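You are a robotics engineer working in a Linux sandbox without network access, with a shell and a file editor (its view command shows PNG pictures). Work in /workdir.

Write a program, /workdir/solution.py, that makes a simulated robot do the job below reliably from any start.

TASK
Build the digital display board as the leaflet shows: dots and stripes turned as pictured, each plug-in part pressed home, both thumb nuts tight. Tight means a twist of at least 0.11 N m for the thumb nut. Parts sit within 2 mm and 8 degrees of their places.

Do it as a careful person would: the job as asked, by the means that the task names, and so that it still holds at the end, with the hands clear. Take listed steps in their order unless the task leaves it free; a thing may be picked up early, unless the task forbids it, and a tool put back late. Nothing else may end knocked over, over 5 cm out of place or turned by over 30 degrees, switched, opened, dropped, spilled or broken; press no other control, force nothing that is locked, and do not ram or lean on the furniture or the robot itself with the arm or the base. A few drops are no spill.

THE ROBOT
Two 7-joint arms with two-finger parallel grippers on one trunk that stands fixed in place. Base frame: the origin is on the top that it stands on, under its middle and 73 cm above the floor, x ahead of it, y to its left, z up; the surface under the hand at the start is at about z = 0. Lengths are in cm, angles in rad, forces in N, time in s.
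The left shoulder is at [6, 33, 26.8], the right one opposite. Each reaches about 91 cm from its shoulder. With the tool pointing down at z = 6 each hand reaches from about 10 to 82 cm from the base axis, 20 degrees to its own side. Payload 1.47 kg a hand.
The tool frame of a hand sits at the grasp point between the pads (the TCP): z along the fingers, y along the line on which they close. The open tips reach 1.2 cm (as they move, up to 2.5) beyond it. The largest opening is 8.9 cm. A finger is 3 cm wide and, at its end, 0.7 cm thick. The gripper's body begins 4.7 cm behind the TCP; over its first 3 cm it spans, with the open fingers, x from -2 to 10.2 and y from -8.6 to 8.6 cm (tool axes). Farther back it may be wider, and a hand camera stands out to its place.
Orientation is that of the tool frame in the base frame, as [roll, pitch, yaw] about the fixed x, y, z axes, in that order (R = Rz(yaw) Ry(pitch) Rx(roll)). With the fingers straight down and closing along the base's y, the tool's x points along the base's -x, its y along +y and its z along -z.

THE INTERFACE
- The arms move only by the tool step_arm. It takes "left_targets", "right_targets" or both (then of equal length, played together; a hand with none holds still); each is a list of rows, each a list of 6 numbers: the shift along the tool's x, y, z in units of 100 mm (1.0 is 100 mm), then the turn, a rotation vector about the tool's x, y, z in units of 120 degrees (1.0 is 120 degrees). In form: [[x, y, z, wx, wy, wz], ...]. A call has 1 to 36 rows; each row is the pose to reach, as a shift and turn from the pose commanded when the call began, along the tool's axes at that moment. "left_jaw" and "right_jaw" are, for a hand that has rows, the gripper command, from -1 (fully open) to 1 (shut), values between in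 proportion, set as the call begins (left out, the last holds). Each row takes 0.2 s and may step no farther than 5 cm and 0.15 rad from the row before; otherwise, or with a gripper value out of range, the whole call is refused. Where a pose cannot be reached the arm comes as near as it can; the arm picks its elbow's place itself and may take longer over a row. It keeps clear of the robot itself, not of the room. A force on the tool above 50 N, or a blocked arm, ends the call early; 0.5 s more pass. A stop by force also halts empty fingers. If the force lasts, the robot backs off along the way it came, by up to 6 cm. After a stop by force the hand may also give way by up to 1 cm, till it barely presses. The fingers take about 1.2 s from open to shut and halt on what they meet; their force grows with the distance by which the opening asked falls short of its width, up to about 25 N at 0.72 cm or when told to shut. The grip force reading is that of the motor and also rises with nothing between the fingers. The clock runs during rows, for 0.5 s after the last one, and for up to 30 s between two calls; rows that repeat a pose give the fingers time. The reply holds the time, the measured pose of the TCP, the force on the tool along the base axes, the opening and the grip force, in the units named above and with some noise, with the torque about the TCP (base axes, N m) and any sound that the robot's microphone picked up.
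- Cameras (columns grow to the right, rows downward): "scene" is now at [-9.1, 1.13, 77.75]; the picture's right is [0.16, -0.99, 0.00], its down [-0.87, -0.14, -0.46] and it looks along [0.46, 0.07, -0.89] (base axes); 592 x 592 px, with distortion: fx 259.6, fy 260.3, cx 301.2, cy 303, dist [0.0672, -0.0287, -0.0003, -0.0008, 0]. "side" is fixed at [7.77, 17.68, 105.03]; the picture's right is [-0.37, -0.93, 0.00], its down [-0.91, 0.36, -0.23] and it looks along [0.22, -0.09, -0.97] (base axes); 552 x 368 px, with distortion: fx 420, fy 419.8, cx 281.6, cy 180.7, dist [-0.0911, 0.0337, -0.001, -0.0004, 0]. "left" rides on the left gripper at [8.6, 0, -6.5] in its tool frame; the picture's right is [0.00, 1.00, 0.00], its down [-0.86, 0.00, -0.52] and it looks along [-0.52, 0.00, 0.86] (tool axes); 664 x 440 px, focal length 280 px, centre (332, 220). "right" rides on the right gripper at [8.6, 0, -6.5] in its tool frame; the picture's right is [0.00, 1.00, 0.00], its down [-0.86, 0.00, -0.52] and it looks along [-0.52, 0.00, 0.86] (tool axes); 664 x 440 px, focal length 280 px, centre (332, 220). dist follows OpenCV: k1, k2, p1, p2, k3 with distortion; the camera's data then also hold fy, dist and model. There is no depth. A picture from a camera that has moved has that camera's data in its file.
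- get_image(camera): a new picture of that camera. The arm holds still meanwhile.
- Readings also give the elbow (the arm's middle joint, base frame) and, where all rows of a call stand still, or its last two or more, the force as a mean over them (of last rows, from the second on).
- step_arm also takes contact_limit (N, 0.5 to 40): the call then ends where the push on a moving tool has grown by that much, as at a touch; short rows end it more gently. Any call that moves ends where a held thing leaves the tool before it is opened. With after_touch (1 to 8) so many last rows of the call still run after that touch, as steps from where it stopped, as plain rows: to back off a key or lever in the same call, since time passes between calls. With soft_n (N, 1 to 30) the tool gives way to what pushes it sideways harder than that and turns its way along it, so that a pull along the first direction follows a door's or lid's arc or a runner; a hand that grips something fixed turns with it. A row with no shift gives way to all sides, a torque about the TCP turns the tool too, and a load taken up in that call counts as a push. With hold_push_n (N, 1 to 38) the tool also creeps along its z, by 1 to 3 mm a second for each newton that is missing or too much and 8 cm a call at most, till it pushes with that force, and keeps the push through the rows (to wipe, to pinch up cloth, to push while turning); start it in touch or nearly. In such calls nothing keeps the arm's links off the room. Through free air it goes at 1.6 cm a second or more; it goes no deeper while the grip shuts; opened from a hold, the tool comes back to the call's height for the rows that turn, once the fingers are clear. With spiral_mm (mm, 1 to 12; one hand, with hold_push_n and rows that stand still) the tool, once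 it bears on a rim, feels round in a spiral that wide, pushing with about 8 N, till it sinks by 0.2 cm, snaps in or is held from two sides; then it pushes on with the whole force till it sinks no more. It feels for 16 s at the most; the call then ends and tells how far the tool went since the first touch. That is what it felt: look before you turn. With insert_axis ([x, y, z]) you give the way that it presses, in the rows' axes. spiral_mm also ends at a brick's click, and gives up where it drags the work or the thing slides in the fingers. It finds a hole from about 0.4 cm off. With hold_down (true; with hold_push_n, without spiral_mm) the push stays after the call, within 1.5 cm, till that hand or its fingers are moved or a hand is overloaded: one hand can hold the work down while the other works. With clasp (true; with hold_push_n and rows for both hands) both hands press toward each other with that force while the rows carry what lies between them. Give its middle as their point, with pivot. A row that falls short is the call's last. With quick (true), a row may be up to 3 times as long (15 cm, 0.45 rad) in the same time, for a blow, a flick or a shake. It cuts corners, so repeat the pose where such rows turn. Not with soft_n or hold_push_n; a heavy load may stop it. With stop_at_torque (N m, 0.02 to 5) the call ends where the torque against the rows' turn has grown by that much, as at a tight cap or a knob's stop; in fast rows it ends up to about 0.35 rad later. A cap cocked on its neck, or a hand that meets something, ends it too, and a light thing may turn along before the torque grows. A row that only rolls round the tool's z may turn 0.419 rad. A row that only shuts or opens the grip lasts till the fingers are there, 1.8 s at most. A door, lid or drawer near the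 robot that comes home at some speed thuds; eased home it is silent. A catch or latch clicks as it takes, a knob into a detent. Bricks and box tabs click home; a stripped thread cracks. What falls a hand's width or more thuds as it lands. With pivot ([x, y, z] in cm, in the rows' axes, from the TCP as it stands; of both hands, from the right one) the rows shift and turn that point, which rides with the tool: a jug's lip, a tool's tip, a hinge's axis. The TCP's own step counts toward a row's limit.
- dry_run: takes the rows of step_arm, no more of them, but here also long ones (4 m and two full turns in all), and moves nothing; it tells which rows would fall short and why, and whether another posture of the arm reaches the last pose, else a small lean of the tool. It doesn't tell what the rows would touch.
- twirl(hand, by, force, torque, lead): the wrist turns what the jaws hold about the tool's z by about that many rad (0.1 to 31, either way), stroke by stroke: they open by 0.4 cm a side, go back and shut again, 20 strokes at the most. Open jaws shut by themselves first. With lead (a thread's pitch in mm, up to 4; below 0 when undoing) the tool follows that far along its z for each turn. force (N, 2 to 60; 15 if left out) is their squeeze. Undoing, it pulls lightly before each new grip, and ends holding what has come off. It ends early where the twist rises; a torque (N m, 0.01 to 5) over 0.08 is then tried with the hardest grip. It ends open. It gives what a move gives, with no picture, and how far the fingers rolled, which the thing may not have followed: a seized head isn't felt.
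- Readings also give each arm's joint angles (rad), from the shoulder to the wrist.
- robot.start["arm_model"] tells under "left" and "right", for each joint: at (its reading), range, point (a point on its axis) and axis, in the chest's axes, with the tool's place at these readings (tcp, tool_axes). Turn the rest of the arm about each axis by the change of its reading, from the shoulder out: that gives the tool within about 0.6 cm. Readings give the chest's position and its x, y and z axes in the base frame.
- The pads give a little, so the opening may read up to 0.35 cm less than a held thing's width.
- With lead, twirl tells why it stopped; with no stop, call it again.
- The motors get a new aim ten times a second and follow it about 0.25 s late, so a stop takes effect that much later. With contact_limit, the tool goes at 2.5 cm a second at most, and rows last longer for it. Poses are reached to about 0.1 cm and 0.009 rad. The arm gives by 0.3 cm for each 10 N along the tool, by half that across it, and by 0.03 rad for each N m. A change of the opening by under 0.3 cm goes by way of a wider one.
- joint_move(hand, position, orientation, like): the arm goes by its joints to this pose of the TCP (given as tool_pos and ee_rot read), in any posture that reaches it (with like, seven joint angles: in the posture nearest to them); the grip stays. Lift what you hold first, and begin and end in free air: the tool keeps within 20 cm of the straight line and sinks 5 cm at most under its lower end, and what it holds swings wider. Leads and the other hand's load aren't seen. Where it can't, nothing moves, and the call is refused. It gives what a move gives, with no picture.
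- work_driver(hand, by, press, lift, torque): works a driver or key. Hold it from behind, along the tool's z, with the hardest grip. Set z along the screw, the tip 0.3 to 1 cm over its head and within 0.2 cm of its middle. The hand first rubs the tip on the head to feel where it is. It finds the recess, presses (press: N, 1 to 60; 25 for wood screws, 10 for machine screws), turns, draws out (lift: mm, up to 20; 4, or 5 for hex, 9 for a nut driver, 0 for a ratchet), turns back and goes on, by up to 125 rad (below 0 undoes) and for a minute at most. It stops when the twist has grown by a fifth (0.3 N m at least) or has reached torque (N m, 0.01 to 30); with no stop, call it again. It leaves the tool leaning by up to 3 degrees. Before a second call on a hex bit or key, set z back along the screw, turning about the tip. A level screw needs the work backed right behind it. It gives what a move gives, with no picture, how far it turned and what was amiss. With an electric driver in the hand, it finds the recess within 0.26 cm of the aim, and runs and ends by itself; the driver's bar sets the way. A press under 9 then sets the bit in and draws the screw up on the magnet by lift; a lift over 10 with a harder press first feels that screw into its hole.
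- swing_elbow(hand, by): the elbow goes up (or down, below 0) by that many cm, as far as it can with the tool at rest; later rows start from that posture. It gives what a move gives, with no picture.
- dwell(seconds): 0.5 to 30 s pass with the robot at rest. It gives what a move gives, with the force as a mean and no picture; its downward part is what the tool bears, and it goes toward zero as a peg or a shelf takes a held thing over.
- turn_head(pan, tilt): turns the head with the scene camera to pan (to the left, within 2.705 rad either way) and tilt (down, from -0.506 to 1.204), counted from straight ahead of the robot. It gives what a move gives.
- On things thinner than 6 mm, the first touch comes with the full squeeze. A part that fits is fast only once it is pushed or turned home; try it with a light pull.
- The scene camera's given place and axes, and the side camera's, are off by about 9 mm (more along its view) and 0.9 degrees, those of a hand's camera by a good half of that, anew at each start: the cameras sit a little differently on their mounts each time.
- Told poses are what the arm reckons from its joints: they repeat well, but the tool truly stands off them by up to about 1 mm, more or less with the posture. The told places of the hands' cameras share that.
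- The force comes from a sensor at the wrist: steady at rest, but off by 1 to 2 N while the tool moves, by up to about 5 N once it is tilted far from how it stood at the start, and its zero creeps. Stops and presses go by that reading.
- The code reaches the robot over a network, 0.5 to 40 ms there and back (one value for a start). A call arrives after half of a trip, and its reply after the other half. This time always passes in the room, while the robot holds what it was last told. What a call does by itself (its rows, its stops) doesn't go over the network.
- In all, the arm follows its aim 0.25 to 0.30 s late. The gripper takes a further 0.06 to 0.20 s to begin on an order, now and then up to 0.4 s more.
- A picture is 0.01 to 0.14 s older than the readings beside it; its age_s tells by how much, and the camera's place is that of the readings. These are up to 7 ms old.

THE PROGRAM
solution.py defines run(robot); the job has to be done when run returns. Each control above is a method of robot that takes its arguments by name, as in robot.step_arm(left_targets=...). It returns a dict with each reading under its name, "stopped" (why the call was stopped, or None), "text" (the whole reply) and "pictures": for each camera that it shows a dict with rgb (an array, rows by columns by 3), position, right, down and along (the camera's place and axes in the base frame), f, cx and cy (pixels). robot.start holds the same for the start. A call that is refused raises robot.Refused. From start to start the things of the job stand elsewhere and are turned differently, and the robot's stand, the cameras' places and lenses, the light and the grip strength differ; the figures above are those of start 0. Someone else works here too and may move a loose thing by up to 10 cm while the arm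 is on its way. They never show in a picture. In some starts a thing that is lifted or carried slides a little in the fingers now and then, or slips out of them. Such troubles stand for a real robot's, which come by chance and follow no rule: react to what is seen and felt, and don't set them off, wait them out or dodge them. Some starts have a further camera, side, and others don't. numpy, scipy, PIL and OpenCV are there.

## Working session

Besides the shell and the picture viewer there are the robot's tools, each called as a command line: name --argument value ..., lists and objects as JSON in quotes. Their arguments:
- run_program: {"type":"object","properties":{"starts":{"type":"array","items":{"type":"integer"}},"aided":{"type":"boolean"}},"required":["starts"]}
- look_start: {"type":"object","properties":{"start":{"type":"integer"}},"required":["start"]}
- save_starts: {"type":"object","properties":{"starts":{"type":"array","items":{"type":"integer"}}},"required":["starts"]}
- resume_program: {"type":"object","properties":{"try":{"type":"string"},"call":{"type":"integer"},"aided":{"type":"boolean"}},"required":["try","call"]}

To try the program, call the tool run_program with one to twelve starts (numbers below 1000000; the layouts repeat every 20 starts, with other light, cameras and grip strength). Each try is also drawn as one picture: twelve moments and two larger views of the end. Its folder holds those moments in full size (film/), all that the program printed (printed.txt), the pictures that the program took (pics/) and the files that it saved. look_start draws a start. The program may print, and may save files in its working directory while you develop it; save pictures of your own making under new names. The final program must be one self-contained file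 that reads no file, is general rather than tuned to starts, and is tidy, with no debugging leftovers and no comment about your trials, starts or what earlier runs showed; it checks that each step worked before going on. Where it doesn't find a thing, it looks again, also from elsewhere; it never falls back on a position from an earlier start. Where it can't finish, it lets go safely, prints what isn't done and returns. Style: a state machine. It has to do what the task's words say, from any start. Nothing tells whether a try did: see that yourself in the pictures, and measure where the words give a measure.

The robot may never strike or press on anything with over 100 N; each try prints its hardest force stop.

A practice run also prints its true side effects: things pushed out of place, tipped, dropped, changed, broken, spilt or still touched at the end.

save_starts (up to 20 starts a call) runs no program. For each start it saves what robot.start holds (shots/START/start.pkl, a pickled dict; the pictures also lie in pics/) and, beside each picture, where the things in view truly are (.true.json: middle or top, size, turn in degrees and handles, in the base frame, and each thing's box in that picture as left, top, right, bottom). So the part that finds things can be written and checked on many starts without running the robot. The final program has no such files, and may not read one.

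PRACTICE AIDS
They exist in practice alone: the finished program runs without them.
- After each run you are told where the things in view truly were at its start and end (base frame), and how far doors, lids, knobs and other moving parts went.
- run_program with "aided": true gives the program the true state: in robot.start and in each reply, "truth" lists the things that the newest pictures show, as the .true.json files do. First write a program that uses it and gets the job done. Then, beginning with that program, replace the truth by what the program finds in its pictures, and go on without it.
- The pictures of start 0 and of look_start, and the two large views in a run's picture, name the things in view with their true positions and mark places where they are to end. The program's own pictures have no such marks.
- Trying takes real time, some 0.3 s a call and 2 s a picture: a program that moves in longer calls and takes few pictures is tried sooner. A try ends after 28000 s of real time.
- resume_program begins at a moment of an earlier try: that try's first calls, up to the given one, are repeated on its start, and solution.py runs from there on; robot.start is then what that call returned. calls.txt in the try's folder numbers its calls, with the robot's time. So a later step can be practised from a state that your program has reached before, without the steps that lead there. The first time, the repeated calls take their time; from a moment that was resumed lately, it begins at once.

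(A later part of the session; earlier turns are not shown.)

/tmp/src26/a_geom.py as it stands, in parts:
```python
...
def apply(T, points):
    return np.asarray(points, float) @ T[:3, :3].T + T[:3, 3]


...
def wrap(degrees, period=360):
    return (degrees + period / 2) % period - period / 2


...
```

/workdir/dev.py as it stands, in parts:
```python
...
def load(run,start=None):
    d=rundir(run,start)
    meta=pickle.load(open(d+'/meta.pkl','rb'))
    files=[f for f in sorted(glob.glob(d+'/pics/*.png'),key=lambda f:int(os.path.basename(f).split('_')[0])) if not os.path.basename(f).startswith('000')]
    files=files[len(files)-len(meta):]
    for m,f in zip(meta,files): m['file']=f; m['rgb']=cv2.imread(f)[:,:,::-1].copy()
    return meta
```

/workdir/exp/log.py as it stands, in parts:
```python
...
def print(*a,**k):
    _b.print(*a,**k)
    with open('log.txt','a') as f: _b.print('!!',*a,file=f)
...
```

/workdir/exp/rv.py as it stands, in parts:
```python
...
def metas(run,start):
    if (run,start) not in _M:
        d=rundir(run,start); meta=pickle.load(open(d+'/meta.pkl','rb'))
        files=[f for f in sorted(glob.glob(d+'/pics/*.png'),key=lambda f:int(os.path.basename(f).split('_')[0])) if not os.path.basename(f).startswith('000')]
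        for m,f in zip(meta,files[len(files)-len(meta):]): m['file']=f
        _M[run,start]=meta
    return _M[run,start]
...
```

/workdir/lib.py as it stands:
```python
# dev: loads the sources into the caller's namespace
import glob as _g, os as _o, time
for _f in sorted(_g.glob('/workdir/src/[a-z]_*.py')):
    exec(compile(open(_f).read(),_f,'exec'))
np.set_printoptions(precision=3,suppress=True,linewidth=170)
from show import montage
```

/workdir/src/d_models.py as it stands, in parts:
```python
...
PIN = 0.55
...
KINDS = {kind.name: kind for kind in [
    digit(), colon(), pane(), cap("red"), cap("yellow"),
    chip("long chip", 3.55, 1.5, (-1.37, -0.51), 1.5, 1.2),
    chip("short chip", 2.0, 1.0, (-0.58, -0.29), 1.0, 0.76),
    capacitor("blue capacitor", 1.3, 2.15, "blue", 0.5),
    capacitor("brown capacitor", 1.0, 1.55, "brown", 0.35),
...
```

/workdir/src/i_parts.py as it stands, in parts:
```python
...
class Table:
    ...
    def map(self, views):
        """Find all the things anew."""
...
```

View /workdir/v/m.png

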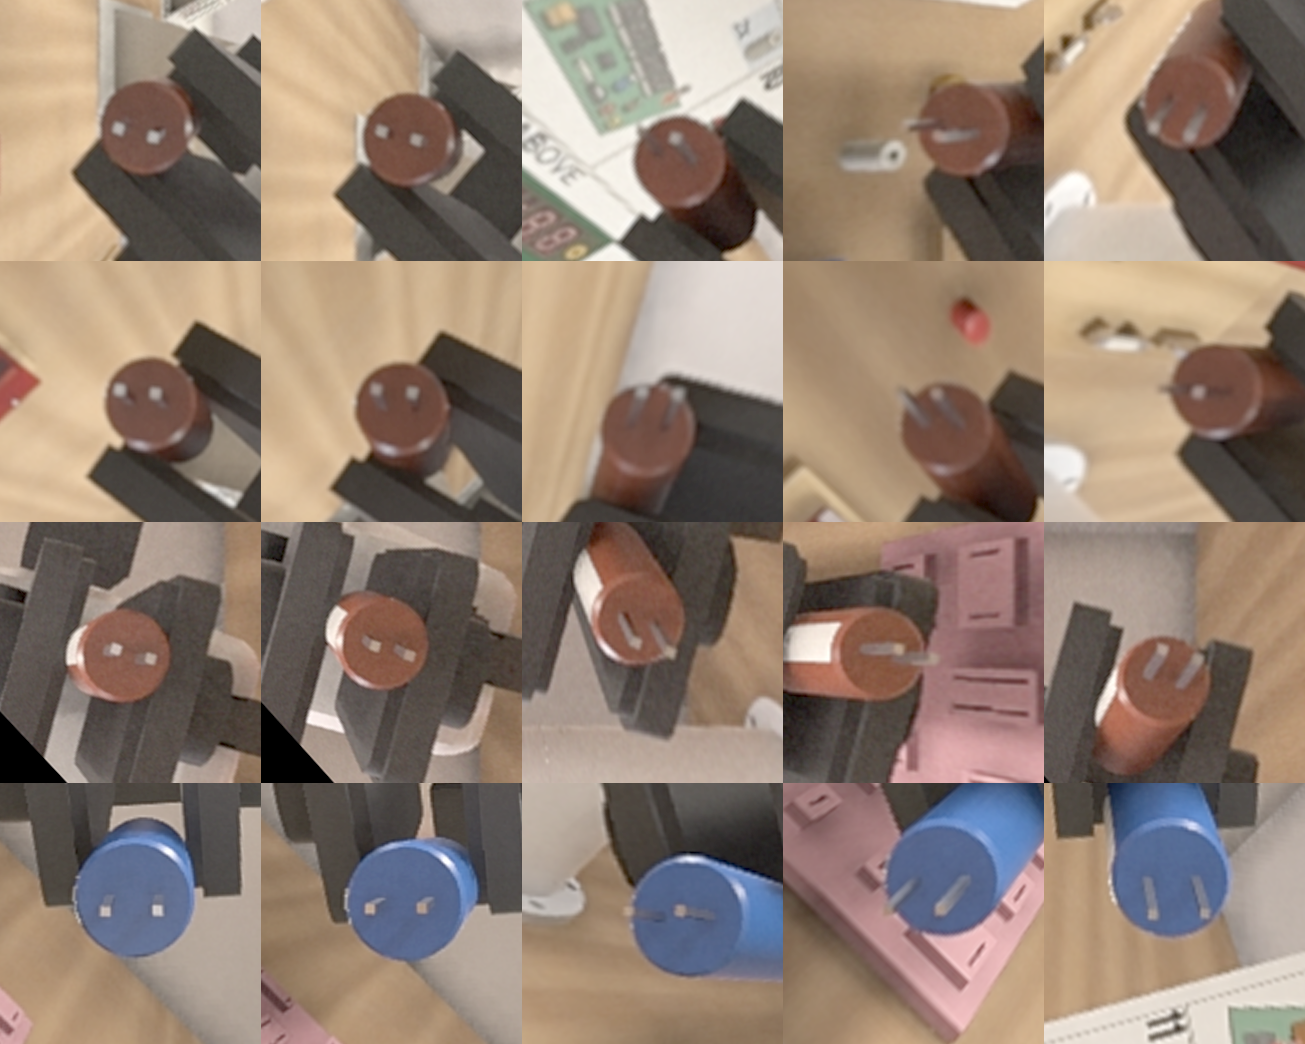

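```bash
cd /workdir && cat > exp/pushes.py <<'E'
import sys,re,glob,pickle,collections
import numpy as np
names={'digit':'digit module','colon':'colon module','relay':'orange relay','buzzer':'buzzer module','fuse':'white fuse','cell':'coin cell','spacer':'white spacer','pane':'red window pane'}
R=collections.defaultdict(list)
for run in map(int,sys.argv[2:]):
  for d in sorted(glob.glob(f'runs/{run:03d}_start*')):
    L=open(d+'/log.txt').read(); ms=pickle.load(open(d+'/meta.pkl','rb'))
    for m in re.finditer(r'^\[(\d+)\] call \d+ SEAT ([^\n]*?) \n(.*?)(?=^\[)',L,re.S|re.M):
        notes=[re.sub(r'\[.*\] ','',x).replace('True','S').replace('False','-') for x in re.findall(r'^  \. ((?:push|spiral).*)',m[3],re.M)]
        if not notes or not re.search(sys.argv[1],m[2]): continue
        k=int(m[1]); nx=[x for x in ms if x['state']==k+1]
        tr=[(t['yaw'],t['tilt']) for x in nx[:1] for t in x['truth'] or [] if t['name']==names.get(m[2],m[2])] if 'digit' not in m[2] else []
        R[re.sub(r' \d|left |right ','',m[2])].append(f"{d.split('start')[1]}:"+','.join(notes).replace('push ','')+(f'({tr[0][0]:.0f})' if tr else ''))
for k,v in R.items(): print(k,' | '.join(v))
E
./py exp/pushes.py . 26 29
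```

```text
digit 120:0.24 -,spiral -0.06 S | 120:0.01 S | 120:0.3 -,spiral 0.02 S | 120:-0.0 S | 41:0.06 S | 41:0.3 -,spiral -0.0 S | 41:-0.03 S | 41:0.28 -,spiral 0.08 - | 41:0.03 S | 47:0.38 -,spiral 0.03 S | 47:0.3 -,spiral 0.02 S | 47:0.3 -,spiral 0.06 S | 47:0.02 S | 48:-0.02 S | 48:0.22 -,on 0.0 S | 48:0.33 -,spiral 0.03 S | 48:0.2 -,on -0.02 S | 51:0.41 -,spiral 0.05 S | 51:0.09 S | 51:0.37 -,spiral 0.01 S | 51:0.35 -,spiral 0.05 S | 52:0.5 -,spiral 0.05 S | 52:0.24 -,spiral -0.01 S | 52:0.09 S | 52:0.44 -,spiral 0.04 S | 57:0.2 S | 57:0.34 -,spiral 0.03 S | 57:0.3 -,spiral 0.02 S | 57:0.3 -,spiral 0.0 S | 59:0.35 -,spiral 0.02 S | 59:0.28 -,spiral 0.03 S | 59:0.3 -,spiral -0.01 S | 59:0.18 -,on 0.01 S | 62:0.24 -,spiral 0.0 S | 62:0.2 -,on 0.0 S | 62:0.38 -,spiral 0.02 S | 62:0.23 S | 63:0.19 S | 63:0.39 -,spiral 0.08 S | 63:0.29 -,spiral 0.08 S | 63:0.57 -,spiral 0.14 S | 64:0.01 S | 64:0.28 -,spiral 0.02 S | 64:0.32 -,spiral 0.02 S | 64:0.18 S | 65:0.11 S | 65:0.2 -,on -0.04 S | 65:0.41 -,spiral -0.01 S | 65:0.11 -,on -0.08 S | 66:0.15 S | 66:0.31 -,spiral 0.03 S | 66:0.13 S | 66:0.28 -,spiral 0.01 S | 69:0.42 S | 69:0.23 -,spiral -0.01 S | 69:0.23 -,spiral 0.0 S | 69:0.32 -,spiral 0.01 S | 70:0.34 -,spiral 0.04 S | 70:0.44 -,spiral -0.0 S | 70:0.28 -,spiral 0.01 S | 70:0.21 -,on -0.0 S | 73:0.36 -,spiral 0.03 S | 73:0.12 S | 73:0.2 -,on -0.01 S | 73:0.21 -,on 0.09 S | 74:0.37 S | 74:0.33 -,spiral 0.0 S | 74:0.34 -,spiral 0.07 S | 74:0.64 -,spiral 1.38 - | 74:0.16 S | 75:0.17 S | 75:0.1 S | 75:0.27 -,spiral 0.01 S | 75:0.21 -,on -0.03 S | 77:0.23 S | 77:0.53 -,spiral 0.18 S | 77:0.4 -,spiral 0.09 S | 77:0.06 S | 79:0.04 S | 79:0.06 S | 79:0.31 -,spiral 0.03 S | 79:0.34 -,spiral 0.05 S
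colon 120:0.01 S(90) | 41:0.27 -,spiral -0.04 S(89) | 47:0.17 S(-90) | 48:0.35 -,spiral -0.05 S(-90) | 51:0.12 S(-90) | 52:0.02 S(-90) | 57:0.17 -,on 0.02 S(-90) | 59:0.1 S(-90) | 62:0.19 -,on -0.03 S(90) | 63:0.23 S(-90) | 64:-0.02 S(-90) | 65:0.42 -,spiral -0.04 S(90) | 66:0.32 -,spiral -0.04 S(-90) | 69:0.01 S(90) | 70:0.11 S(-90) | 73:0.18 -,on 0.01 S(-90) | 74:0.4 -,spiral 0.05 S(-90) | 75:0.33 -,spiral 0.01 S(-90) | 77:0.19 S(90) | 79:0.16 -,on -0.02 S(-90)
long chip 120:0.31 -,spiral -0.02 S(-90) | 41:-0.02 S(-90) | 48:0.38 -,spiral 0.0 S(-90) | 51:0.22 -,on 0.0 S(-90) | 57:0.18 -,on -0.01 S(-90) | 59:0.14 S(-90) | 62:0.07 S(-90) | 63:0.07 S(-90) | 64:0.26 -,spiral -0.06 S(-90) | 65:0.22 -,on -0.03 S(-90) | 66:-0.0 S(-90) | 69:0.36 -,spiral 0.01 S(-90) | 70:0.18 S(-90) | 73:0.11 S(-90) | 74:0.21 -,on 0.04 S(-90) | 75:0.32 -,spiral 0.01 S(-90) | 77:0.22 -,on 0.01 S(-90) | 79:0.27 -,spiral -0.08 S(-90)
short chip 120:0.06 S(-90) | 41:0.0 S(-90) | 48:0.15 S(-90) | 51:0.26 -,spiral -0.07 S(-90) | 57:0.12 S(-90) | 59:0.21 -,on -0.05 S(-90) | 62:0.26 -,spiral 0.03 S(-90) | 63:0.25 -,spiral 0.07 S(-90) | 64:0.24 -,spiral -0.02 S(-90) | 65:0.07 S(-90) | 66:-0.01 S(-90) | 69:0.34 -,spiral 0.09 S(-90) | 70:0.22 -,on -0.02 S(-90) | 73:0.1 S(-90) | 74:-0.01 S(-90) | 75:0.12 S(-90) | 77:0.21 -,on -0.01 S(-90) | 79:0.31 -,spiral -0.01 S(-90)
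brown capacitor 120:0.27 -,spiral -0.11 S(-90) | 41:-0.03 S(-91) | 48:0.06 S(-87) | 51:0.26 -,spiral 0.08 S(-90) | 62:-0.05 S(-89) | 63:0.35 -,spiral -0.06 S(-89) | 64:0.03 S(-93) | 65:0.19 -,on -0.12 S(-90) | 66:0.03 S(-89) | 69:0.14 -,on -0.1 -(-66) | 70:0.06 S(-85) | 73:0.22 S(-92) | 74:0.27 -,spiral -0.14 S(-89) | 75:0.22 -,on -0.04 S(-90) | 79:0.06 S(-89)
blue capacitor 120:-0.04 S(-90) | 41:0.19 S(-89) | 48:0.07 S(-90) | 51:0.26 -,spiral -0.02 S(-88) | 63:0.14 S(-91) | 64:0.09 S(-89) | 65:0.32 -,spiral -0.04 S(-90) | 66:0.33 -,spiral -0.07 S(-89) | 69:0.16 S(-91) | 70:0.37 -,spiral -0.03 S(-92) | 73:0.14 -,on -0.08 S(-91) | 74:0.24 -,spiral -0.09 S(-75) | 75:0.14 -,on -0.08 S(-90) | 79:0.05 S(-91)
buzzer 120:0.24 S(90) | 41:-0.02 S(90) | 48:0.12 S(-91) | 51:0.15 -,on -0.01 S(-91) | 63:0.14 S(-90) | 64:0.06 S(-90) | 65:-0.03 S(-89) | 66:0.05 S(91) | 69:0.18 -,on -0.01 S(89) | 70:0.14 -,on -0.06 S(91) | 73:0.46 -,spiral 0.07 S(90) | 74:0.12 -,on -0.03 S(90) | 75:0.1 S(-91) | 79:-0.03 S(-90)
relay 120:0.2 -,on 0.2 -(-91) | 41:0.24 -,spiral -0.03 S(90) | 48:0.25 -,spiral -0.03 S(90) | 51:0.36 -,spiral -0.01 S(-90) | 63:0.33 -,spiral 0.03 S(-90) | 64:0.27 -,spiral -0.02 S(89) | 65:-0.02 S(90) | 66:0.19 -,on -0.02 S(89) | 69:0.18 -,on -0.0 S(90) | 70:0.32 -,spiral -0.02 S(-90) | 73:0.28 -,spiral -0.03 S(-90) | 74:0.13 S(-90) | 75:0.28 -,spiral -0.0 S(90) | 79:0.38 -,spiral -0.02 S(90)
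fuse 120:-0.13 S(90) | 41:-0.05 S(90) | 48:-0.03 S(-90) | 51:-0.06 S(-90) | 63:-0.01 S(90) | 64:-0.04 S(-90) | 65:-0.01 S(-90) | 66:0.04 S(-90) | 69:-0.01 S(90) | 70:0.03 S(-90) | 73:0.02 S(90) | 74:0.1 S(90) | 75:0.01 S(90) | 79:0.05 S(-90)
cell 120:-0.19 -(-90) | 41:-0.15 -(-90) | 48:-0.18 -(-90) | 51:-0.15 -(-90) | 63:-0.06 -(90) | 64:-0.1 -(90) | 65:0.03 -(-90) | 66:-0.11 -(90) | 69:-0.12 -(90) | 70:-0.12 -(90) | 73:-0.13 -(90) | 74:-0.11 -(-90) | 75:-0.09 -(90) | 79:-0.05 -(-90)
red cap 120:0.01 S | 41:0.09 -,on -0.11 S | 48:0.07 -,on -0.18 S | 51:0.11 -,on -0.01 S | 63:0.5 -,spiral -0.13 - | 63:0.6 -,spiral 0.01 - | 63:0.73 -,spiral 0.05 - | 63:0.61 -,spiral 1.26 - | 63:0.74 -,spiral 0.02 - | 63:0.7 -,spiral 1.51 - | 63:0.63 -,spiral 1.06 - | 63:0.54 -,spiral 1.13 - | 63:0.72 -,spiral 0.07 - | 63:0.62 -,spiral -0.03 - | 63:0.54 -,spiral 1.21 - | 63:0.62 -,spiral -0.01 - | 63:0.58 -,spiral -0.04 - | 63:0.62 -,spiral 0.76 - | 63:0.57 -,spiral 1.25 - | 64:0.13 -,on -0.0 S | 65:0.12 S | 66:0.06 -,on -0.29 - | 70:0.09 -,on -0.02 S | 73:0.08 -,on -0.06 S | 74:0.03 S | 75:0.02 S | 79:0.1 -,on -0.05 S
yellow cap 120:0.1 -,on -0.02 S | 41:0.06 -,on -0.08 S | 48:0.08 -,on -0.38 S | 51:0.03 S | 64:0.03 S | 65:0.03 S | 66:0.1 -,on -0.15 S | 70:0.05 -,on -0.04 S | 73:0.02 S | 74:0.04 S | 75:0.15 -,on 0.02 S | 79:0.14 -,on -0.02 S
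spacer 120:-0.04 - | 120:-0.0 - | 41:-0.02 - | 41:-0.04 - | 48:-0.04 - | 48:-0.08 - | 51:-0.08 - | 51:-0.07 - | 64:-0.04 - | 64:-0.04 - | 65:-0.1 - | 65:0.02 - | 66:-0.09 - | 66:-0.08 - | 70:-0.03 - | 70:-0.03 - | 73:-0.03 - | 73:-0.06 - | 74:-0.04 - | 74:-0.06 - | 75:-0.13 - | 75:-0.09 - | 79:-0.03 - | 79:-0.06 -
pane 120:0.0 -(-90) | 41:-0.1 -(-90) | 48:-0.07 -(90) | 51:-0.12 -(-90) | 64:-0.09 -(90) | 65:-0.07 -(90) | 66:-0.08 -(-90) | 70:-0.11 -(-90) | 73:-0.06 -(-90) | 74:-0.06 -(-90) | 75:-0.08 -(-90) | 79:-0.03 -(90)
nut 120:0.08 - | 120:0.06 - | 41:0.04 - | 41:0.04 - | 48:0.04 - | 48:0.05 - | 51:0.06 - | 51:0.07 - | 64:0.06 - | 64:0.02 - | 65:0.02 - | 65:0.07 - | 66:0.02 - | 66:-0.02 - | 70:0.09 - | 70:0.05 - | 73:0.03 - | 73:-0.32 - | 74:0.07 - | 75:0.06 - | 75:0.01 - | 79:0.07 - | 79:0.08 -
```

```bash
cd /workdir && cat src/i_parts.py src/f_fit.py
```

```text
# ----------------------------------------------------------------------------
# Finding the parts
# ----------------------------------------------------------------------------

SMALL_KINDS = [kind for kind in KINDS.values() if kind.name != "pane"]
PART_PAINTS = {PAINTS.index(paint) for kind in SMALL_KINDS for solid in kind.body.solids for paint in solid.paints}
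PART_COSTS = COSTS[[look_of(paint, upward) for paint in PART_PAINTS for upward in (0, 1)]].min(0)
POSSIBLE, BELIEVABLE, SURE = 0.4, 0.7, 1.2


@dataclass(eq=False)
class Part:
    """A part as the pictures show it: `score` tells of its colours, `match` of those per pixel, `share` of its edges."""

    kind: Kind
    pose: np.ndarray
    leaning: bool = False
    score: float = 0.0
    match: float = 0.0
    share: float = 0.0
    inspected: bool = False

    middle = property(lambda self: apply(self.pose, self.kind.middle))
    thing = property(lambda self: (self.kind.shape, self.pose))
    belief = property(lambda self: self.match * self.share * (2 if self.kind.name == "cell" and self.share > 0.4 else 1))
    merit = property(lambda self: self.score * (0.5 + self.share) * (0.9 if self.leaning else 1.05 if self.pose[2, 2] > 0.99 else 1))

    def telling_sides(self):
        """For a part on its side, the headings of the faces that tell which way round it lies."""
        if abs(self.pose[2, 2]) > 0.7 or not self.kind.pins or (self.kind.spins > 1 and not self.kind.round):
            return []
        return [heading(self.pose[:3, 2]) + 180 * end for end in range(1 + self.kind.round)]

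    def overlaps(self, other):
        points = apply(inv(other.pose) @ self.pose, self.kind.body.skin(0.3)[0])
        return np.mean(other.kind.body.distance(points) < -0.05) > 0.1 or np.linalg.norm(self.middle - other.middle) < 0.4


def misfit(part, place):
    """How far a part's middle is from where it would be at a place, and by how many degrees it is turned from it."""
    kind = part.kind
    turn = min(np.linalg.norm(rotvec((inv(place @ T) @ part.pose)[:3, :3])) for T in kind.same)
    if kind.name == "buzzer" or kind.spins > 2:
        turn = min(turn, np.radians(min(angle_between((place @ T)[:3, 2], part.pose[:3, 2]) for T in kind.same)))
    return part.middle - apply(place, kind.middle), np.degrees(turn)


class Relief:
    """The height of the things on the table, on a fine grid."""

    STEP, UNIT, CORNER, SIZE = 0.1, 0.025, np.array([-8.0, -68.0]), np.array([800, 1300])

    def __init__(self, things, under=None):
        self.heights = np.zeros(self.SIZE, np.uint8) if under is None else under.heights.copy()
        self.widened = {0: self.heights}
        for shape, T in things:
            for solid in shape.solids:
                if not solid.flat:
                    self._add(apply(T, solid.corners), solid.normals @ T[:3, :3].T, solid.offsets, T[:3, 3])

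    def _add(self, corners, normals, offsets, origin):
        cells = (corners[:, :2] - self.CORNER) / self.STEP
        low, high = np.maximum(np.floor(cells.min(0)), 0).astype(int), np.minimum(np.ceil(cells.max(0)) + 1, self.SIZE).astype(int)
        if (high <= low).any():
            return
        mask = np.zeros(high - low, np.uint8)
        cv2.fillConvexPoly(mask, cv2.convexHull(np.round((cells - low)[:, ::-1] * 8).astype(np.int32)), 1, shift=3)
        places = (np.argwhere(mask) + low) * self.STEP + self.CORNER
        up = normals[:, 2] > 0.2
        tops = (((offsets + normals @ origin)[up] - places @ normals[up, :2].T) / normals[up, 2]).min(1)
        window = self.heights[low[0]:high[0], low[1]:high[1]]
        window[mask > 0] = np.maximum(window[mask > 0], np.round(np.minimum(tops, corners[:, 2].max()) / self.UNIT).clip(0, 255))

    def cells(self, points):
        i, j = (np.clip((points[..., k] - self.CORNER[k]) / self.STEP + 0.5, 0, self.SIZE[k] - 1).astype(np.int32) for k in (0, 1))
        return i * np.int32(self.SIZE[1]) + j

    def over(self, cells, margin):
        """The greatest height within the margin round each cell; the least for a margin below 0."""
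        n = round(margin / self.STEP)
        if n not in self.widened:
            brush = cv2.getStructuringElement(cv2.MORPH_ELLIPSE if abs(n) < 7 else cv2.MORPH_RECT, (2 * abs(n) + 1,) * 2)
            self.widened[n] = (cv2.dilate if n > 0 else cv2.erode)(self.heights, brush)
        return self.widened[n].ravel()[cells] * np.float32(self.UNIT)

    def at(self, points, margin=0.0):
        return self.over(self.cells(points), margin)

    def under_balls(self, centres, radii):
        """How far each of the spheres (... x k x 3) is above the things."""
        cells = self.cells(centres)
        return np.stack([centres[..., k, 2] - np.maximum(self.over(cells[..., k], np.ceil(1.2 * r) / 2) + r, self.over(cells[..., k], np.ceil(r)) + 0.7 * r)
                         for k, r in enumerate(radii)], -1)


def best_views(views, point, radius, count):
    """The views that show the most of what lies round the point."""
    ring = point + np.c_[circle(0, 0, radius, 8), np.zeros(8)]
    worth = np.array([view.sees(ring).mean() ** 2 / np.sum((view.eye[:3, 3] - point) ** 2) for view in views])
    return [views[i] for i in np.argsort(-worth)[:count] if worth[i] >= 0.15 * worth.max()]


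def around(things, point, radius):
    return [(shape, T) for shape, T in things if shape.distance(apply(inv(T), point)) < radius]


def lying_poses(kind, rest, point):
    """Poses of a part in one of its rests, round about a point of the surface that bears it."""
    upright = abs(rest[2, 2]) > 0.99
    turns = [0] if kind.round and upright else np.arange(0, 360 if not upright or kind.spins == 1 else 180, 20 if kind.body.radius < 1.6 else 15)
    steps = np.linspace(-0.5, 0.5, 3 if kind.body.radius < 1.3 else 5) * kind.body.radius
    poses = np.repeat([pose(point, rot(Z, turn)) @ rest for turn in turns], len(steps) ** 2, 0)
    poses[:, :2, 3] += np.tile([(x, y) for x in steps for y in steps], (len(turns), 1))
    return poses


def lookalikes(kind, T, leaning):
    """The poses in which the part's body fills the same room as at T; unless it leans, only those that rest as T does."""
    turns = range(0, 360 // kind.spins, 15 if kind.round else 180)
    spins = pose(), pose(R=rot(Z, 180))
    flips = [np.eye(3), rot(np.cross(T[2, :3], Z) + 1e-6 * X, 180) @ rot(Z, 180) if kind.round else rot(X, 180)][:2 - kind.flips]
    poses = np.array([T @ kind.turned(flip @ rot(Z, turn)) for turn in turns for flip in flips])
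    if leaning:
        return poses
    rolls = kind.round and abs(T[2, 2]) < 0.1
    return poses[[rolls or any(other[2, :3] @ (T @ spin)[2, :3] > 0.98 for spin in spins) for other in poses]]


def play_of(kind, T, leaning, shift, turn):
    """How a part may move from T: a round one that lies on its side may also roll."""
    if leaning:
        return free(shift, turn)
    rolls = kind.round and kind.pins and abs(T[2, 2]) < 0.1
    return np.vstack([level(shift, turn), np.r_[0, 0, 0, turn * T[:3, 2]]])[:3 + bool(rolls)]


def dot_shows(views, kind, T):
    """How plainly a part's dot shows near where the pose T has it, from 0 to about 5."""
    views = [view for view in views if unit(view.eye[:3, 3] - T[:3, 3]) @ T[:3, 2] > 0.3]
    if not kind.dotted or not views:
        return 0.0
    body, spot = kind.solids[0], kind.solids[-1]
    points = spot.corners.mean(0) + 0.05 * np.stack(np.meshgrid(*[np.arange(-6, 7)] * 2, [0]), -1)[:, :, 0]
    face, paint = (COSTS[look_of(PAINTS.index(solid.paints[-2]), 0.5)] for solid in (body, spot))
    colours = [view.colours.ravel()[view.offsets(view.project(apply(T, points)))] for view in views]
    gains = [(face[bins] - paint[bins]) * (kind.body.distance(points - 0.1 * Z) < 0) for bins in colours]
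    return max(0.0, *[cv2.blur(gain, (4, 4)).max() for gain in gains])


def turned_round(views, kind, T):
    """Whether the views show the part's dot at the other end than the pose T has it."""
    return dot_shows(views, kind, T @ kind.turned(rot(Z, 180))) > dot_shows(views, kind, T) + 1


def weighed(views, kind, T, leaning, share):
    (score,), (area,) = likeness(views, kind.shape, T, min(0.07 * max(1, kind.body.radius / 3), 0.2), shaded=True)
    return Part(kind, T, leaning, score, score / (area + 1), share)


def fitted(views, kind, T, leaning, others):
    """The part that fits the pictures best near the pose T, either resting as in T or leaning on something."""
    play = play_of(kind, T, leaning, 0.2, 0.25 / max(kind.body.radius, 2))
    step = 0.2 * max(1, kind.body.radius / 4)
    T = climb(lambda poses: likeness(views, kind.body, poses, step)[0], T, apply(T, kind.middle), play, 7 if leaning else 4, 64 if leaning else 40)
    T = snug(views, kind.body, T, play / 2, (3, 2.5), others)[0]
    poses = lookalikes(kind, T, leaning)
    parts = []
    for T in poses[np.argsort(-likeness(views, kind.shape, poses, step / 2.5, shaded=True)[0])[:1 if kind.round else 2]]:
        T, share = snug(views, kind.body, T, play_of(kind, T, leaning, 0.1, 0.1), (2, 1.5), others)
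        parts.append(weighed(views, kind, T, leaning, share))
    return max(parts, key=lambda part: part.merit * (1 + 0.1 * dot_shows(views, kind, part.pose)))


def tumbled(views, part):
    """The best of many poses that are turned any way round about a part's middle."""
    moves = np.c_[RANDOM.normal(0, 0.15, (900, 3)), Rotation.random(900, RANDOM).as_rotvec()]
    poses = nudged(part.pose, part.middle, moves)
    return poses[likeness(views, part.kind.body, poses, 0.25)[0].argmax()]


def recognise(views, kinds, point, relief, others):
    """The parts that may explain the pictures round a point."""
    floors = {round(float(relief.at(point, margin)), 1) for margin in (-0.8, 0, 0.8)}
    starts = []
    for kind in kinds:
        for rest in kind.rests:
            for floor in floors:
                poses = lying_poses(kind, rest, np.r_[point[:2], floor])
                scores = likeness(views[:3], kind.body, poses, 0.3 if kind.body.radius < 1.5 else 0.42)[0]
                starts.append((scores.max(), kind, poses[scores.argmax()]))
    starts = sorted(starts, key=lambda start: -start[0])[:5]
    starts = [(kind, T) for score, kind, T in starts if score > 0.6 * starts[0][0]]
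    parts = [fitted(views, kind, T, False, others) for kind, T in starts]
    best = max(parts, key=lambda part: part.merit, default=None)
    if best and (around(others, best.middle, best.kind.body.radius + 0.7) or best.share < 0.55 < best.belief):
        parts += [fitted(views, kind, T, True, others) for kind, T in starts[:2]]
        best = max(parts, key=lambda part: part.merit)
        if 0.25 < best.belief < 1.5:
            parts.append(fitted(views, best.kind, tumbled(views, best), True, others))
    return parts


def plan_round(centre, length, width):
    return centre * [1, 1, 0] + np.stack(np.meshgrid(np.arange(-length, length, 0.25), np.arange(-width, width, 0.25), [0.0], indexing="ij"), -1)[:, :, 0]


class Table:
    """What is known of the things on the table."""

    def __init__(self, board):
        self.fixtures = {BOARD: board}
        self.loose, self.seated = [], {}

    board = property(lambda self: self.fixtures[BOARD])
    parts = property(lambda self: self.loose + [Part(seat.kind, self.board @ place) for seat, place in self.seated.items()])

    def things(self, without=()):
        parts = sorted((part for part in self.parts if part not in without), key=lambda part: part.middle[2])
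        return list(self.fixtures.items()) + [part.thing for part in parts]

    def relief(self, without=()):
        return Relief([thing for thing in self.things(without) if thing[0] is not LEAFLET])

    def find_fixtures(self, views):
        for shape, model, headings in ((LEAFLET, LEAFLET, range(-40, 41, 4)), (FOAM, FOAM, range(0, 360, 5)), (RACK, FULL_RACK, range(0, 360, 5))):
            self.fixtures.pop(shape, None)
            for view in views:
                view.expect(self.things())
            T, share = seek(views, model, headings)
            if share > 0.25:
                self.fixtures[shape] = T
        self.fixtures = dict(sorted(self.fixtures.items(), key=lambda item: item[0] is not LEAFLET))

    def adjust_fixture(self, shape, views):
        """Fit a fixture to new pictures, since each arm and posture has its own small error."""
        T = self.fixtures[shape]
        others = [part.thing for part in self.parts if shape.distance(apply(inv(T), part.middle)) < 2]
        T, share = snug(views, shape, lined_up(views, shape, T, 0.45, others), level(0.08, 0.005), (2, 1.5), others)
        if share > 0.3:
            self.fixtures[shape] = T
        return share

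    def follow_fixture(self, shape, views):
        """Find a fixture that has been moved."""
        T = self.fixtures.pop(shape)
        for view in views:
            view.expect(list(self.fixtures.items()))
        found, share = seek(views, shape)
        self.fixtures[shape] = found if share > 0.4 else T
        note("follow", share)
        return share > 0.4

    def map(self, views):
        """Find all the things anew."""
        self.loose = []
        if self.adjust_fixture(BOARD, best_views(views, self.board[:3, 3], 6, 4)) < 0.3:
            self.follow_fixture(BOARD, views)
        self.find_fixtures(views)
        self.find_at_home(views)
        self.find_missing(views, plan_round(self.board[:3, 3], 30, 48))

    def find_missing(self, views, places):
        self.find_parts(views, places)
        if self.missing():
            self.find_parts(views, places, keen=True)

    def doubtful(self):
        """The parts not yet seen from close by that may be taken for what they are not."""
        def spare(kind):
            return self.count(kind) > sum(seat.kind is kind for seat in SEATS)

        return sorted((part for part in self.loose if not part.inspected and (part.belief < SURE or spare(part.kind))), key=lambda part: part.belief)

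    def unseated(self):
        """The small kinds of which parts may still lie about."""
        return [kind for kind in SMALL_KINDS if any(seat.kind is kind and seat not in self.seated for seat in SEATS)]

    def count(self, kind):
        return sum(part.kind is kind and part.belief > SURE for part in self.loose) + sum(seat.kind is kind for seat in self.seated)

    def missing(self):
        return [kind for kind in SMALL_KINDS if self.count(kind) < sum(seat.kind is kind for seat in SEATS)]

    def _admit(self, part, keen=False):
        """Take a part into the map. If such a part is missing a fair likeness will do, and with `keen` a poor one."""
        if part.kind in self.missing() or part.kind not in SMALL_KINDS:
            credible = part.belief > BELIEVABLE or (keen and (part.belief > POSSIBLE or (part.share > 0.5 and part.match > 0.25)))
        else:
            credible = part.belief > max(SURE, min([2 * SURE] + [other.belief for other in self.loose if other.kind is part.kind]))
        if not credible or any(part.overlaps(other) for other in self.parts):
< truncated lines 292-304 >
...solids, part.pose)

    def find_at_home(self, views):
        """Look for parts where the rack keeps them."""
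        for name, home in HOMES.items():
            kind = KINDS[name]
            if RACK in self.fixtures and not any(part.kind is kind for part in self.parts):
                T = self.fixtures[RACK] @ home
                near = best_views(views, T[:3, 3], kind.body.radius / 2, 4)
                self._expect(near)
                self._admit(fitted(near, kind, T, name != "pane", [(RACK, self.fixtures[RACK])]))

    def find_parts(self, views, places, keen=False):
        """Add the parts that the views show at the places (n x m x 3), wherever the known things leave pixels unexplained."""
        self._expect(views)
        ground = Relief([thing for thing in self.fixtures.items() if thing[0] is not LEAFLET])
        points = places + (ground.at(places)[..., None] + 0.65) * Z
        lookups = []
        for view in views:
            at = view.offsets(view.project(points))
            weight = ~view.blocked.ravel()[at] * (20 / np.linalg.norm(points - view.eye[:3, 3], axis=2)) ** 4
            lookups.append((view, at, weight.astype(np.float32)))
        untried = (STAND.distance(points) > 0.6) & (points[..., 0] > 1)
        seen = sum(weight for *_, weight in lookups) + 0.1
        for _ in range(4 + places.size // 4000):
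            odd = sum(weight * np.clip(view.ground.ravel()[at] - PART_COSTS[view.bins.ravel()[at]], -2, 4) for view, at, weight in lookups)
            odd = cv2.GaussianBlur(odd / seen, (0, 0), 1.3) * untried
            if odd.max() < (0.5 if keen else 1.2):
                break
            point = points.reshape(-1, 3)[odd.argmax()]
            untried &= np.linalg.norm(points - point, axis=2) > 0.8
            kinds = [kind for kind in self.unseated() if kind in self.missing() or not (keen or kind.name == "cell")]
            found = recognise(best_views(views, point, 1.0, 4), kinds, point, ground, around(self.things(), point, 4))
            if found and self._admit(part := self._likeliest(found), keen):
                for view in views:
                    view.overlook(part.kind.shape.solids, part.pose)

    def review(self, views, part, afresh=False):
        """Fit a known part to new pictures; `afresh` also weighs its other rests. Gives None and forgets it if it's gone."""
        self.loose.remove(part)
        self._expect(views)
        others = around(self.things(), part.middle, 2 + part.kind.body.radius)
        found = [fitted(views, part.kind, part.pose, part.leaning, others)]
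        if part.kind in SMALL_KINDS and (afresh or found[0].belief < SURE):
            ground = Relief([thing for thing in self.fixtures.items() if thing[0] is not LEAFLET])
            found += recognise(views, [part.kind] if found[0].belief > 1.5 else self.unseated(), part.middle, ground, others)
            if self._likeliest(found).belief < SURE:
                found += recognise(views, self.missing(), part.middle, ground, others)
        best = self._likeliest(found)
        best.inspected = afresh
        if best.kind.name == "buzzer" and min(best.pose[2, 2], part.pose[2, 2]) > 0.97:  # its pins are hidden
            best.pose = best.pose @ pose(R=rot(Z, heading(part.pose[:3, 0]) - heading(best.pose[:3, 0])))
        note("review", part.kind.name, "->", best.kind.name, best.middle.round(2), f"up {best.pose[2, 2]:.2f} yaw {heading(best.pose[:3, 0]):.0f} m {best.match:.1f} s {best.share:.2f} l {best.leaning:d}",
             "moved", (best.middle - part.middle).round(2))
        return best if self._admit(best, keen=True) else None

    def _sighting(self, views, kind, T, play, others):
        T, share = snug(views, kind.body, T, play, (4, 3, 2, 1.5), others)
        return weighed(views, kind, T, False, share)

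    def track(self, part, T, view, earlier):
        """Where a part is that was last seen at T, from a new view and earlier ones; None if it has moved."""
        self.loose.remove(part)
        self._expect([view])
        others = around(self.things(), part.middle, 2 + part.kind.body.radius)
        self.loose.append(part)
        seen = self._sighting([view], part.kind, T, level(0.12, 0.02), others)
        note("track", (seen.pose - T)[:3, 3].round(2), f"m {seen.match:.1f} s {seen.share:.2f}")
        if seen.match < 0.3 or seen.share < 0.3 or turned_round([view], part.kind, seen.pose):
            return None
        if earlier:
            return snug([view, *earlier], part.kind.body, seen.pose, np.vstack([level(0.05, 0.02), 0.03 * np.eye(6)[2]]), (2, 1.5), others)[0]
        return seen.pose

    def shows(self, views, kind, T):
        """Whether the views show a part of that kind at the pose T."""
        self._expect(views)
        seen = self._sighting(views, kind, T, level(0.06, 0.02), around(self.things(), T[:3, 3], 2 + kind.body.radius))
        note("shows", (seen.pose - T)[:3, 3].round(2), f"m {seen.match:.1f} s {seen.share:.2f}")
        return seen.match > -0.3 and seen.share > 0.45 and np.linalg.norm((seen.pose - T)[:3, 3]) < 0.18

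# ----------------------------------------------------------------------------
# Fitting shapes to pictures
# ----------------------------------------------------------------------------

RANDOM = np.random.default_rng(0)


def nudged(T, centre, moves):
    """The pose T after each of the moves: a shift and a rotation vector about the centre, in base axes."""
    moves = np.atleast_2d(moves)
    turns = Rotation.from_rotvec(moves[:, 3:]).as_matrix()
    poses = np.tile(np.eye(4), (len(moves), 1, 1))
    poses[:, :3, :3] = turns @ T[:3, :3]
    poses[:, :3, 3] = turns @ (T[:3, 3] - centre) + centre + moves[:, :3]
    return poses


def likeness(views, shape, poses, step, shaded=False):
    """How much better than the ground behind it the shape explains the pictures at each pose, and its area in them.

    With `shaded`, faces that the shape itself hides are left out; that is slower.
    """
    points, areas, paints = shape.skin(step)
    poses = np.reshape(poses, (-1, 4, 4))
    score, area, whole = np.zeros((3, len(poses)))
    batch = 1 + 60000 // len(points)
    for some in (slice(i, i + batch) for i in range(0, len(poses), batch)):
        looks = look_of(paints, poses[some, 2, :3] @ unit(areas).T) * (BLIND + 1)
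        for view in views:
            local = (inv(view.eye) @ poses[some]).astype(np.float32)
            seen = points @ local[:, :3, :3].transpose(0, 2, 1) + local[:, None, :3, 3]
            eyes = -np.einsum("nab,na->nb", local[:, :3, :3], local[:, :3, 3])
            weight = np.maximum(0, eyes @ areas.T - np.sum(areas * points, 1)) * view.camera.focal ** 2 / np.maximum(seen[..., 2], 3) ** 3
            if shaded:
                weight *= [~shape.hides(points, eye) for eye in eyes]
            at = view.offsets(view.pixels(seen))
            bins = view.bins.ravel()[at]
            score[some] += np.sum(weight * (view.ground.ravel()[at] - COSTS.ravel()[looks + bins]), 1)
            area[some] += np.sum(weight * (bins != BLIND), 1)
            whole[some] += weight.sum(1)
    return score, np.maximum(area, whole / 2)


def climb(score, T, centre, play, rounds=8, tries=100):
    """The best pose near T, found by drawing poses ever closer round the best ones so far."""
    mean, cover = np.zeros(6), play.T @ play
    for _ in range(rounds):
        moves = np.vstack([mean, RANDOM.multivariate_normal(mean, cover, tries)])
        best = moves[np.argsort(-score(nudged(T, centre, moves)))[:tries // 8]]
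        cover = 0.3 * cover + 0.7 * (best - mean).T @ (best - mean) / len(best)
        mean = best.mean(0)
    return nudged(T, centre, mean)[0]


class Outline:
    """The edges of a shape as they are found in a picture, within `reach` pixels of where its pose puts them."""

    def __init__(self, view, shape, T, reach, others=(), among=None, with_print=False):
        self.view = view
        points, steps, one, two, paints, printed = shape.edges
        eye = apply(inv(T), view.eye[:3, 3])
        first, second = np.sum(one * (eye - points), 1) > 0, np.sum(two * (eye - points), 1) > 0
        keep = ((first ^ second) | (first & second & (paints[:, 0] != paints[:, 1]))) & (~printed | (with_print or reach < 2.5))
        keep &= among(points) if among else view.sees(apply(T, points))
        for blocker, place, grow in [(shape, T, -0.005), *[(*other, 0.08) for other in others]]:
            keep[keep] = ~blocker.hides(apply(inv(place) @ T, points[keep]), apply(inv(place), view.eye[:3, 3]), grow)
        self.points = points[keep]
        self.pixels = view.project(apply(T, self.points))
        along = view.project(apply(T, self.points + steps[keep])) - self.pixels
        self.normals = unit(along)[:, ::-1] * [1, -1]
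        self.lengths = np.minimum(np.linalg.norm(along, axis=1), 4)
        self.weights, self.slopes = self.lengths, np.zeros((0, 1))
        if keep.any():
            self._search(unit(along), reach)

    def _search(self, along, reach):
        across = np.arange(-reach - 1, reach + 1.1, 0.5)
        line = self.pixels[:, None] + across[:, None] * self.normals[:, None]
        lines = [(line + k * along[:, None]).astype(np.float32) for k in (-1, 0, 1)]
        profile = sum(cv2.remap(self.view.smooth, places, None, cv2.INTER_LINEAR).astype(np.float32) for places in lines)
        slope = self.slopes = np.linalg.norm(profile[:, 2:] - profile[:, :-2], axis=2) / (profile[:, 1:-1].mean((1, 2)) + 90)[:, None]
        peaks = slope[:, 1:-1] * (slope[:, 1:-1] >= np.maximum(slope[:, 2:], slope[:, :-2]))
        i = (peaks * np.exp(-0.5 * (across[2:-2] / reach) ** 2)).argmax(1)
        rows = np.arange(len(i))
        before, top, after = (slope[rows, i + k] for k in range(3))
        offset = across[2 + i] + np.clip(0.25 * (before - after) / np.minimum(before - 2 * top + after, -1e-6), -0.5, 0.5)
        self.pixels = self.pixels + offset[:, None] * self.normals
        self.weights = self.lengths * np.clip((peaks[rows, i] - 0.03) / 0.08, 0, 1)

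    def misses(self, T):
        return np.sum((self.view.project(apply(T, self.points)) - self.pixels) * self.normals, 1)


def share_found(outlines, poses):
    found = sum(outline.weights @ np.exp(-outline.misses(T) ** 2) for outline, T in zip(outlines, poses))
    return found / (sum(outline.lengths.sum() for outline in outlines) + 1e-6)


def descend(misses, weights, spread, scale, guess=0):
    """The values, each about zero within its spread, that make the misses least. Misses over `scale` count little."""
    spread = np.asarray(spread, float)
    guess = guess + np.zeros(len(spread))
    start = misses(guess)
    slopes = np.stack([(misses(guess + 1e-3 * row) - start) / 1e-3 for row in np.diag(spread)], 1)
    x = guess / spread
    start = start - slopes @ x
    for _ in range(5):
        trust = 0.1 * weights / (scale ** 2 + (start + slopes @ x) ** 2)
        x = -np.linalg.solve((slopes.T * trust) @ slopes + np.eye(len(x)), (slopes.T * trust) @ start)
    return x * spread


def snug(views, shape, T, play, reaches=(3, 2, 1.5), others=(), among=None):
    """The pose near T at which the edges fit best, and the share of the edges that are found there."""
    start, centre, x = T, apply(T, shape.centre), 0
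    for reach in reaches:
        outlines = [Outline(view, shape, T, reach, others, among) for view in views]

        def misses(values):
            moved = nudged(start, centre, values @ play)[0]
            return np.concatenate([outline.misses(moved) for outline in outlines])

        x = descend(misses, np.concatenate([outline.weights for outline in outlines]), np.ones(len(play)), reach / 4, x)
        T = nudged(start, centre, x @ play)[0]
    return T, share_found(outlines, [T] * len(outlines))


def lined_up(views, shape, T, span, others=()):
    """The pose T shifted over the table, by up to the span, to where the most of its edges lie on edges in the pictures."""
    shifts = np.stack(np.meshgrid(*[np.linspace(-span, span, 25)] * 2), -1).reshape(-1, 2)
    scores = np.zeros(len(shifts))
    for view in views:
        outline = Outline(view, shape, T, 16, others, with_print=True)
        rates = np.array([outline.misses(shifted(T, 0.1 * axis)) - outline.misses(T) for axis in (X, Y)]) / 0.1
        plain = np.clip((outline.slopes - 0.03) / 0.15, 0, 1)
        at = np.clip(np.round(2 * shifts @ rates + (plain.shape[1] - 1) / 2), 0, plain.shape[1] - 1).astype(int)
        scores += plain[np.arange(len(plain)), at] @ outline.lengths
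    return shifted(T, np.r_[shifts[scores.argmax()], 0])


def level(shift, turn):
    """The play of a thing that stays flat on the table: each row is a likely move, as `nudged` takes it."""
    return np.diag([shift, shift, 0, 0, 0, turn])[[0, 1, 5]]


def free(shift, turn):
    return np.diag([shift] * 3 + [turn] * 3)


def difference(a, b):
    """The shift and the rotation vector that lead from the pose b to a, in base axes."""
    return np.r_[a[:3, 3] - b[:3, 3], rotvec(a[:3, :3] @ b[:3, :3].T)]


def calibrate(camera, views, board):
    """Find how the camera truly sits, from pictures that show the fingers and the board with the hand turned different ways.

    Returns the board's pose, and the least share of edges found on the board or the fingers.
    """
    sightings, shares = [], []
    for view in views:
        T = climb(lambda poses: likeness([view], BOARD, poses, 0.5)[0], board, board[:3, 3], level(1.2, 0.04))
        T = climb(lambda poses: likeness([view], BOARD, poses, 0.4)[0], T, T[:3, 3], np.diag([0.2, 0.2, 0.5, 0.015, 0.015, 0.01]), 6, 60)
        T, share = snug([view], BOARD, T, free(0.3, 0.02), (5, 3, 2, 1.5))
        sightings.append(inv(view.eye) @ T)
        shares.append(share)
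    fingers = [Shape(finger_solids(view.opening), 0.08) for view in views]
    spread = np.r_[free(0.4, 0.006).diagonal(), 1, 1, 0.04]
    x = np.zeros(len(spread))
    for reach in (0, 9, 6, 4, 2.5, 1.5, 1.5):
        outlines = [Outline(view, shape, view.tool, reach, among=lambda p: p[:, 2] > fingertip(view.opening) - 2.8)
                    for view, shape in zip(views, fingers) if reach]

        def misses(values):
            camera.error, place = twist(values[:6]), board @ twist(np.r_[values[6:8], 0, 0, 0, values[8]])
            apart = [difference(view.eye @ T, place) / free(0.05, 0.002).diagonal() * (reach + 1) / 12 for view, T in zip(views, sightings)]
            return np.concatenate(apart + [outline.misses(outline.view.tool) for outline in outlines])

        weights = np.concatenate([np.full(6 * len(views), 90)] + [outline.weights / 3 for outline in outlines])
        x = descend(misses, weights, spread, (reach + 1) / 4 if reach else 3, x)
        misses(x)
    for view in views:
        view.develop()
    return board @ twist(np.r_[x[6:8], 0, 0, 0, x[8]]), min(np.median(shares), share_found(outlines, [view.tool for view in views]))
```

```bash
cd /workdir && cat > exp/held_err.py <<'E'
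from rv import *
import sys
names={'digit':'digit module','colon':'colon module','relay':'orange relay','buzzer':'buzzer module','fuse':'white fuse','cell':'coin cell','spacer':'white spacer','pane':'red window pane'}
for run in map(int,sys.argv[1:]):
  for d in sorted(glob.glob(f'runs/{run:03d}_start*')):
    s=int(d.split('start')[1]); slip='slipped' in open(d+'/log.txt').read(); out=[]
    for i,m in enumerate(metas(run,s)):
        if m['tag'].startswith('SEAT') and m['held']:
            k=KINDS[m['held'][0]]; T=m['T'][m['cam']]@m['held'][1]; c=apply(T,[0,0,(k.size[2]+PIN*bool(k.pins))/2])
            tr=[t for t in m['truth'] or [] if t['name']==names.get(k.name,k.name) and np.linalg.norm(t['centre']-c)<1.2]
            if tr:
                t=tr[0]; e=t['centre']-c; y=wrap(t['yaw']+90,180) if k.spins<3 else 0; ti=t['tilt'] if k.spins<3 or k.name=='spacer' else 0
                if np.abs(e).max()>.19 or abs(y)>3 or ti>4: out.append(f"{k.name}#{i} {e.round(2)} y{y:.0f} t{ti}")
    print(s,'SLIP' if slip else '', ' | '.join(out))
E
./py exp/held_err.py 26 29
```

```text
120 SLIP blue capacitor#121 [-0.2   0.04  0.01] y0 t1 | relay#138 [-0.09 -0.07  0.29] y0 t2
41 SLIP digit#38 [ 0.02 -0.11  0.12] y0 t19
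47 SLIP 
48  
51  brown capacitor#72 [-0.   -0.01 -0.1 ] y1 t5
52 SLIP digit#33 [ 0.02 -0.01 -0.04] y0 t6
57  
59 SLIP 
62  
63  
64  brown capacitor#77 [ 0.08  0.15 -0.08] y-2 t6
65  
66  
69 SLIP digit#30 [-0.05 -0.03 -0.29] y0 t0 | brown capacitor#111 [ 0.07 -0.06  0.1 ] y25 t1
70  brown capacitor#73 [0.02 0.02 0.08] y5 t1
73 SLIP 
74 SLIP digit#23 [ 0.04 -0.02 -0.38] y0 t0 | digit#46 [ 0.01 -0.26  0.05] y0 t2 | blue capacitor#91 [-0.04 -0.02  0.06] y18 t1
75  
77 SLIP digit#28 [ 0.    0.06 -0.22] y0 t1
79  
```

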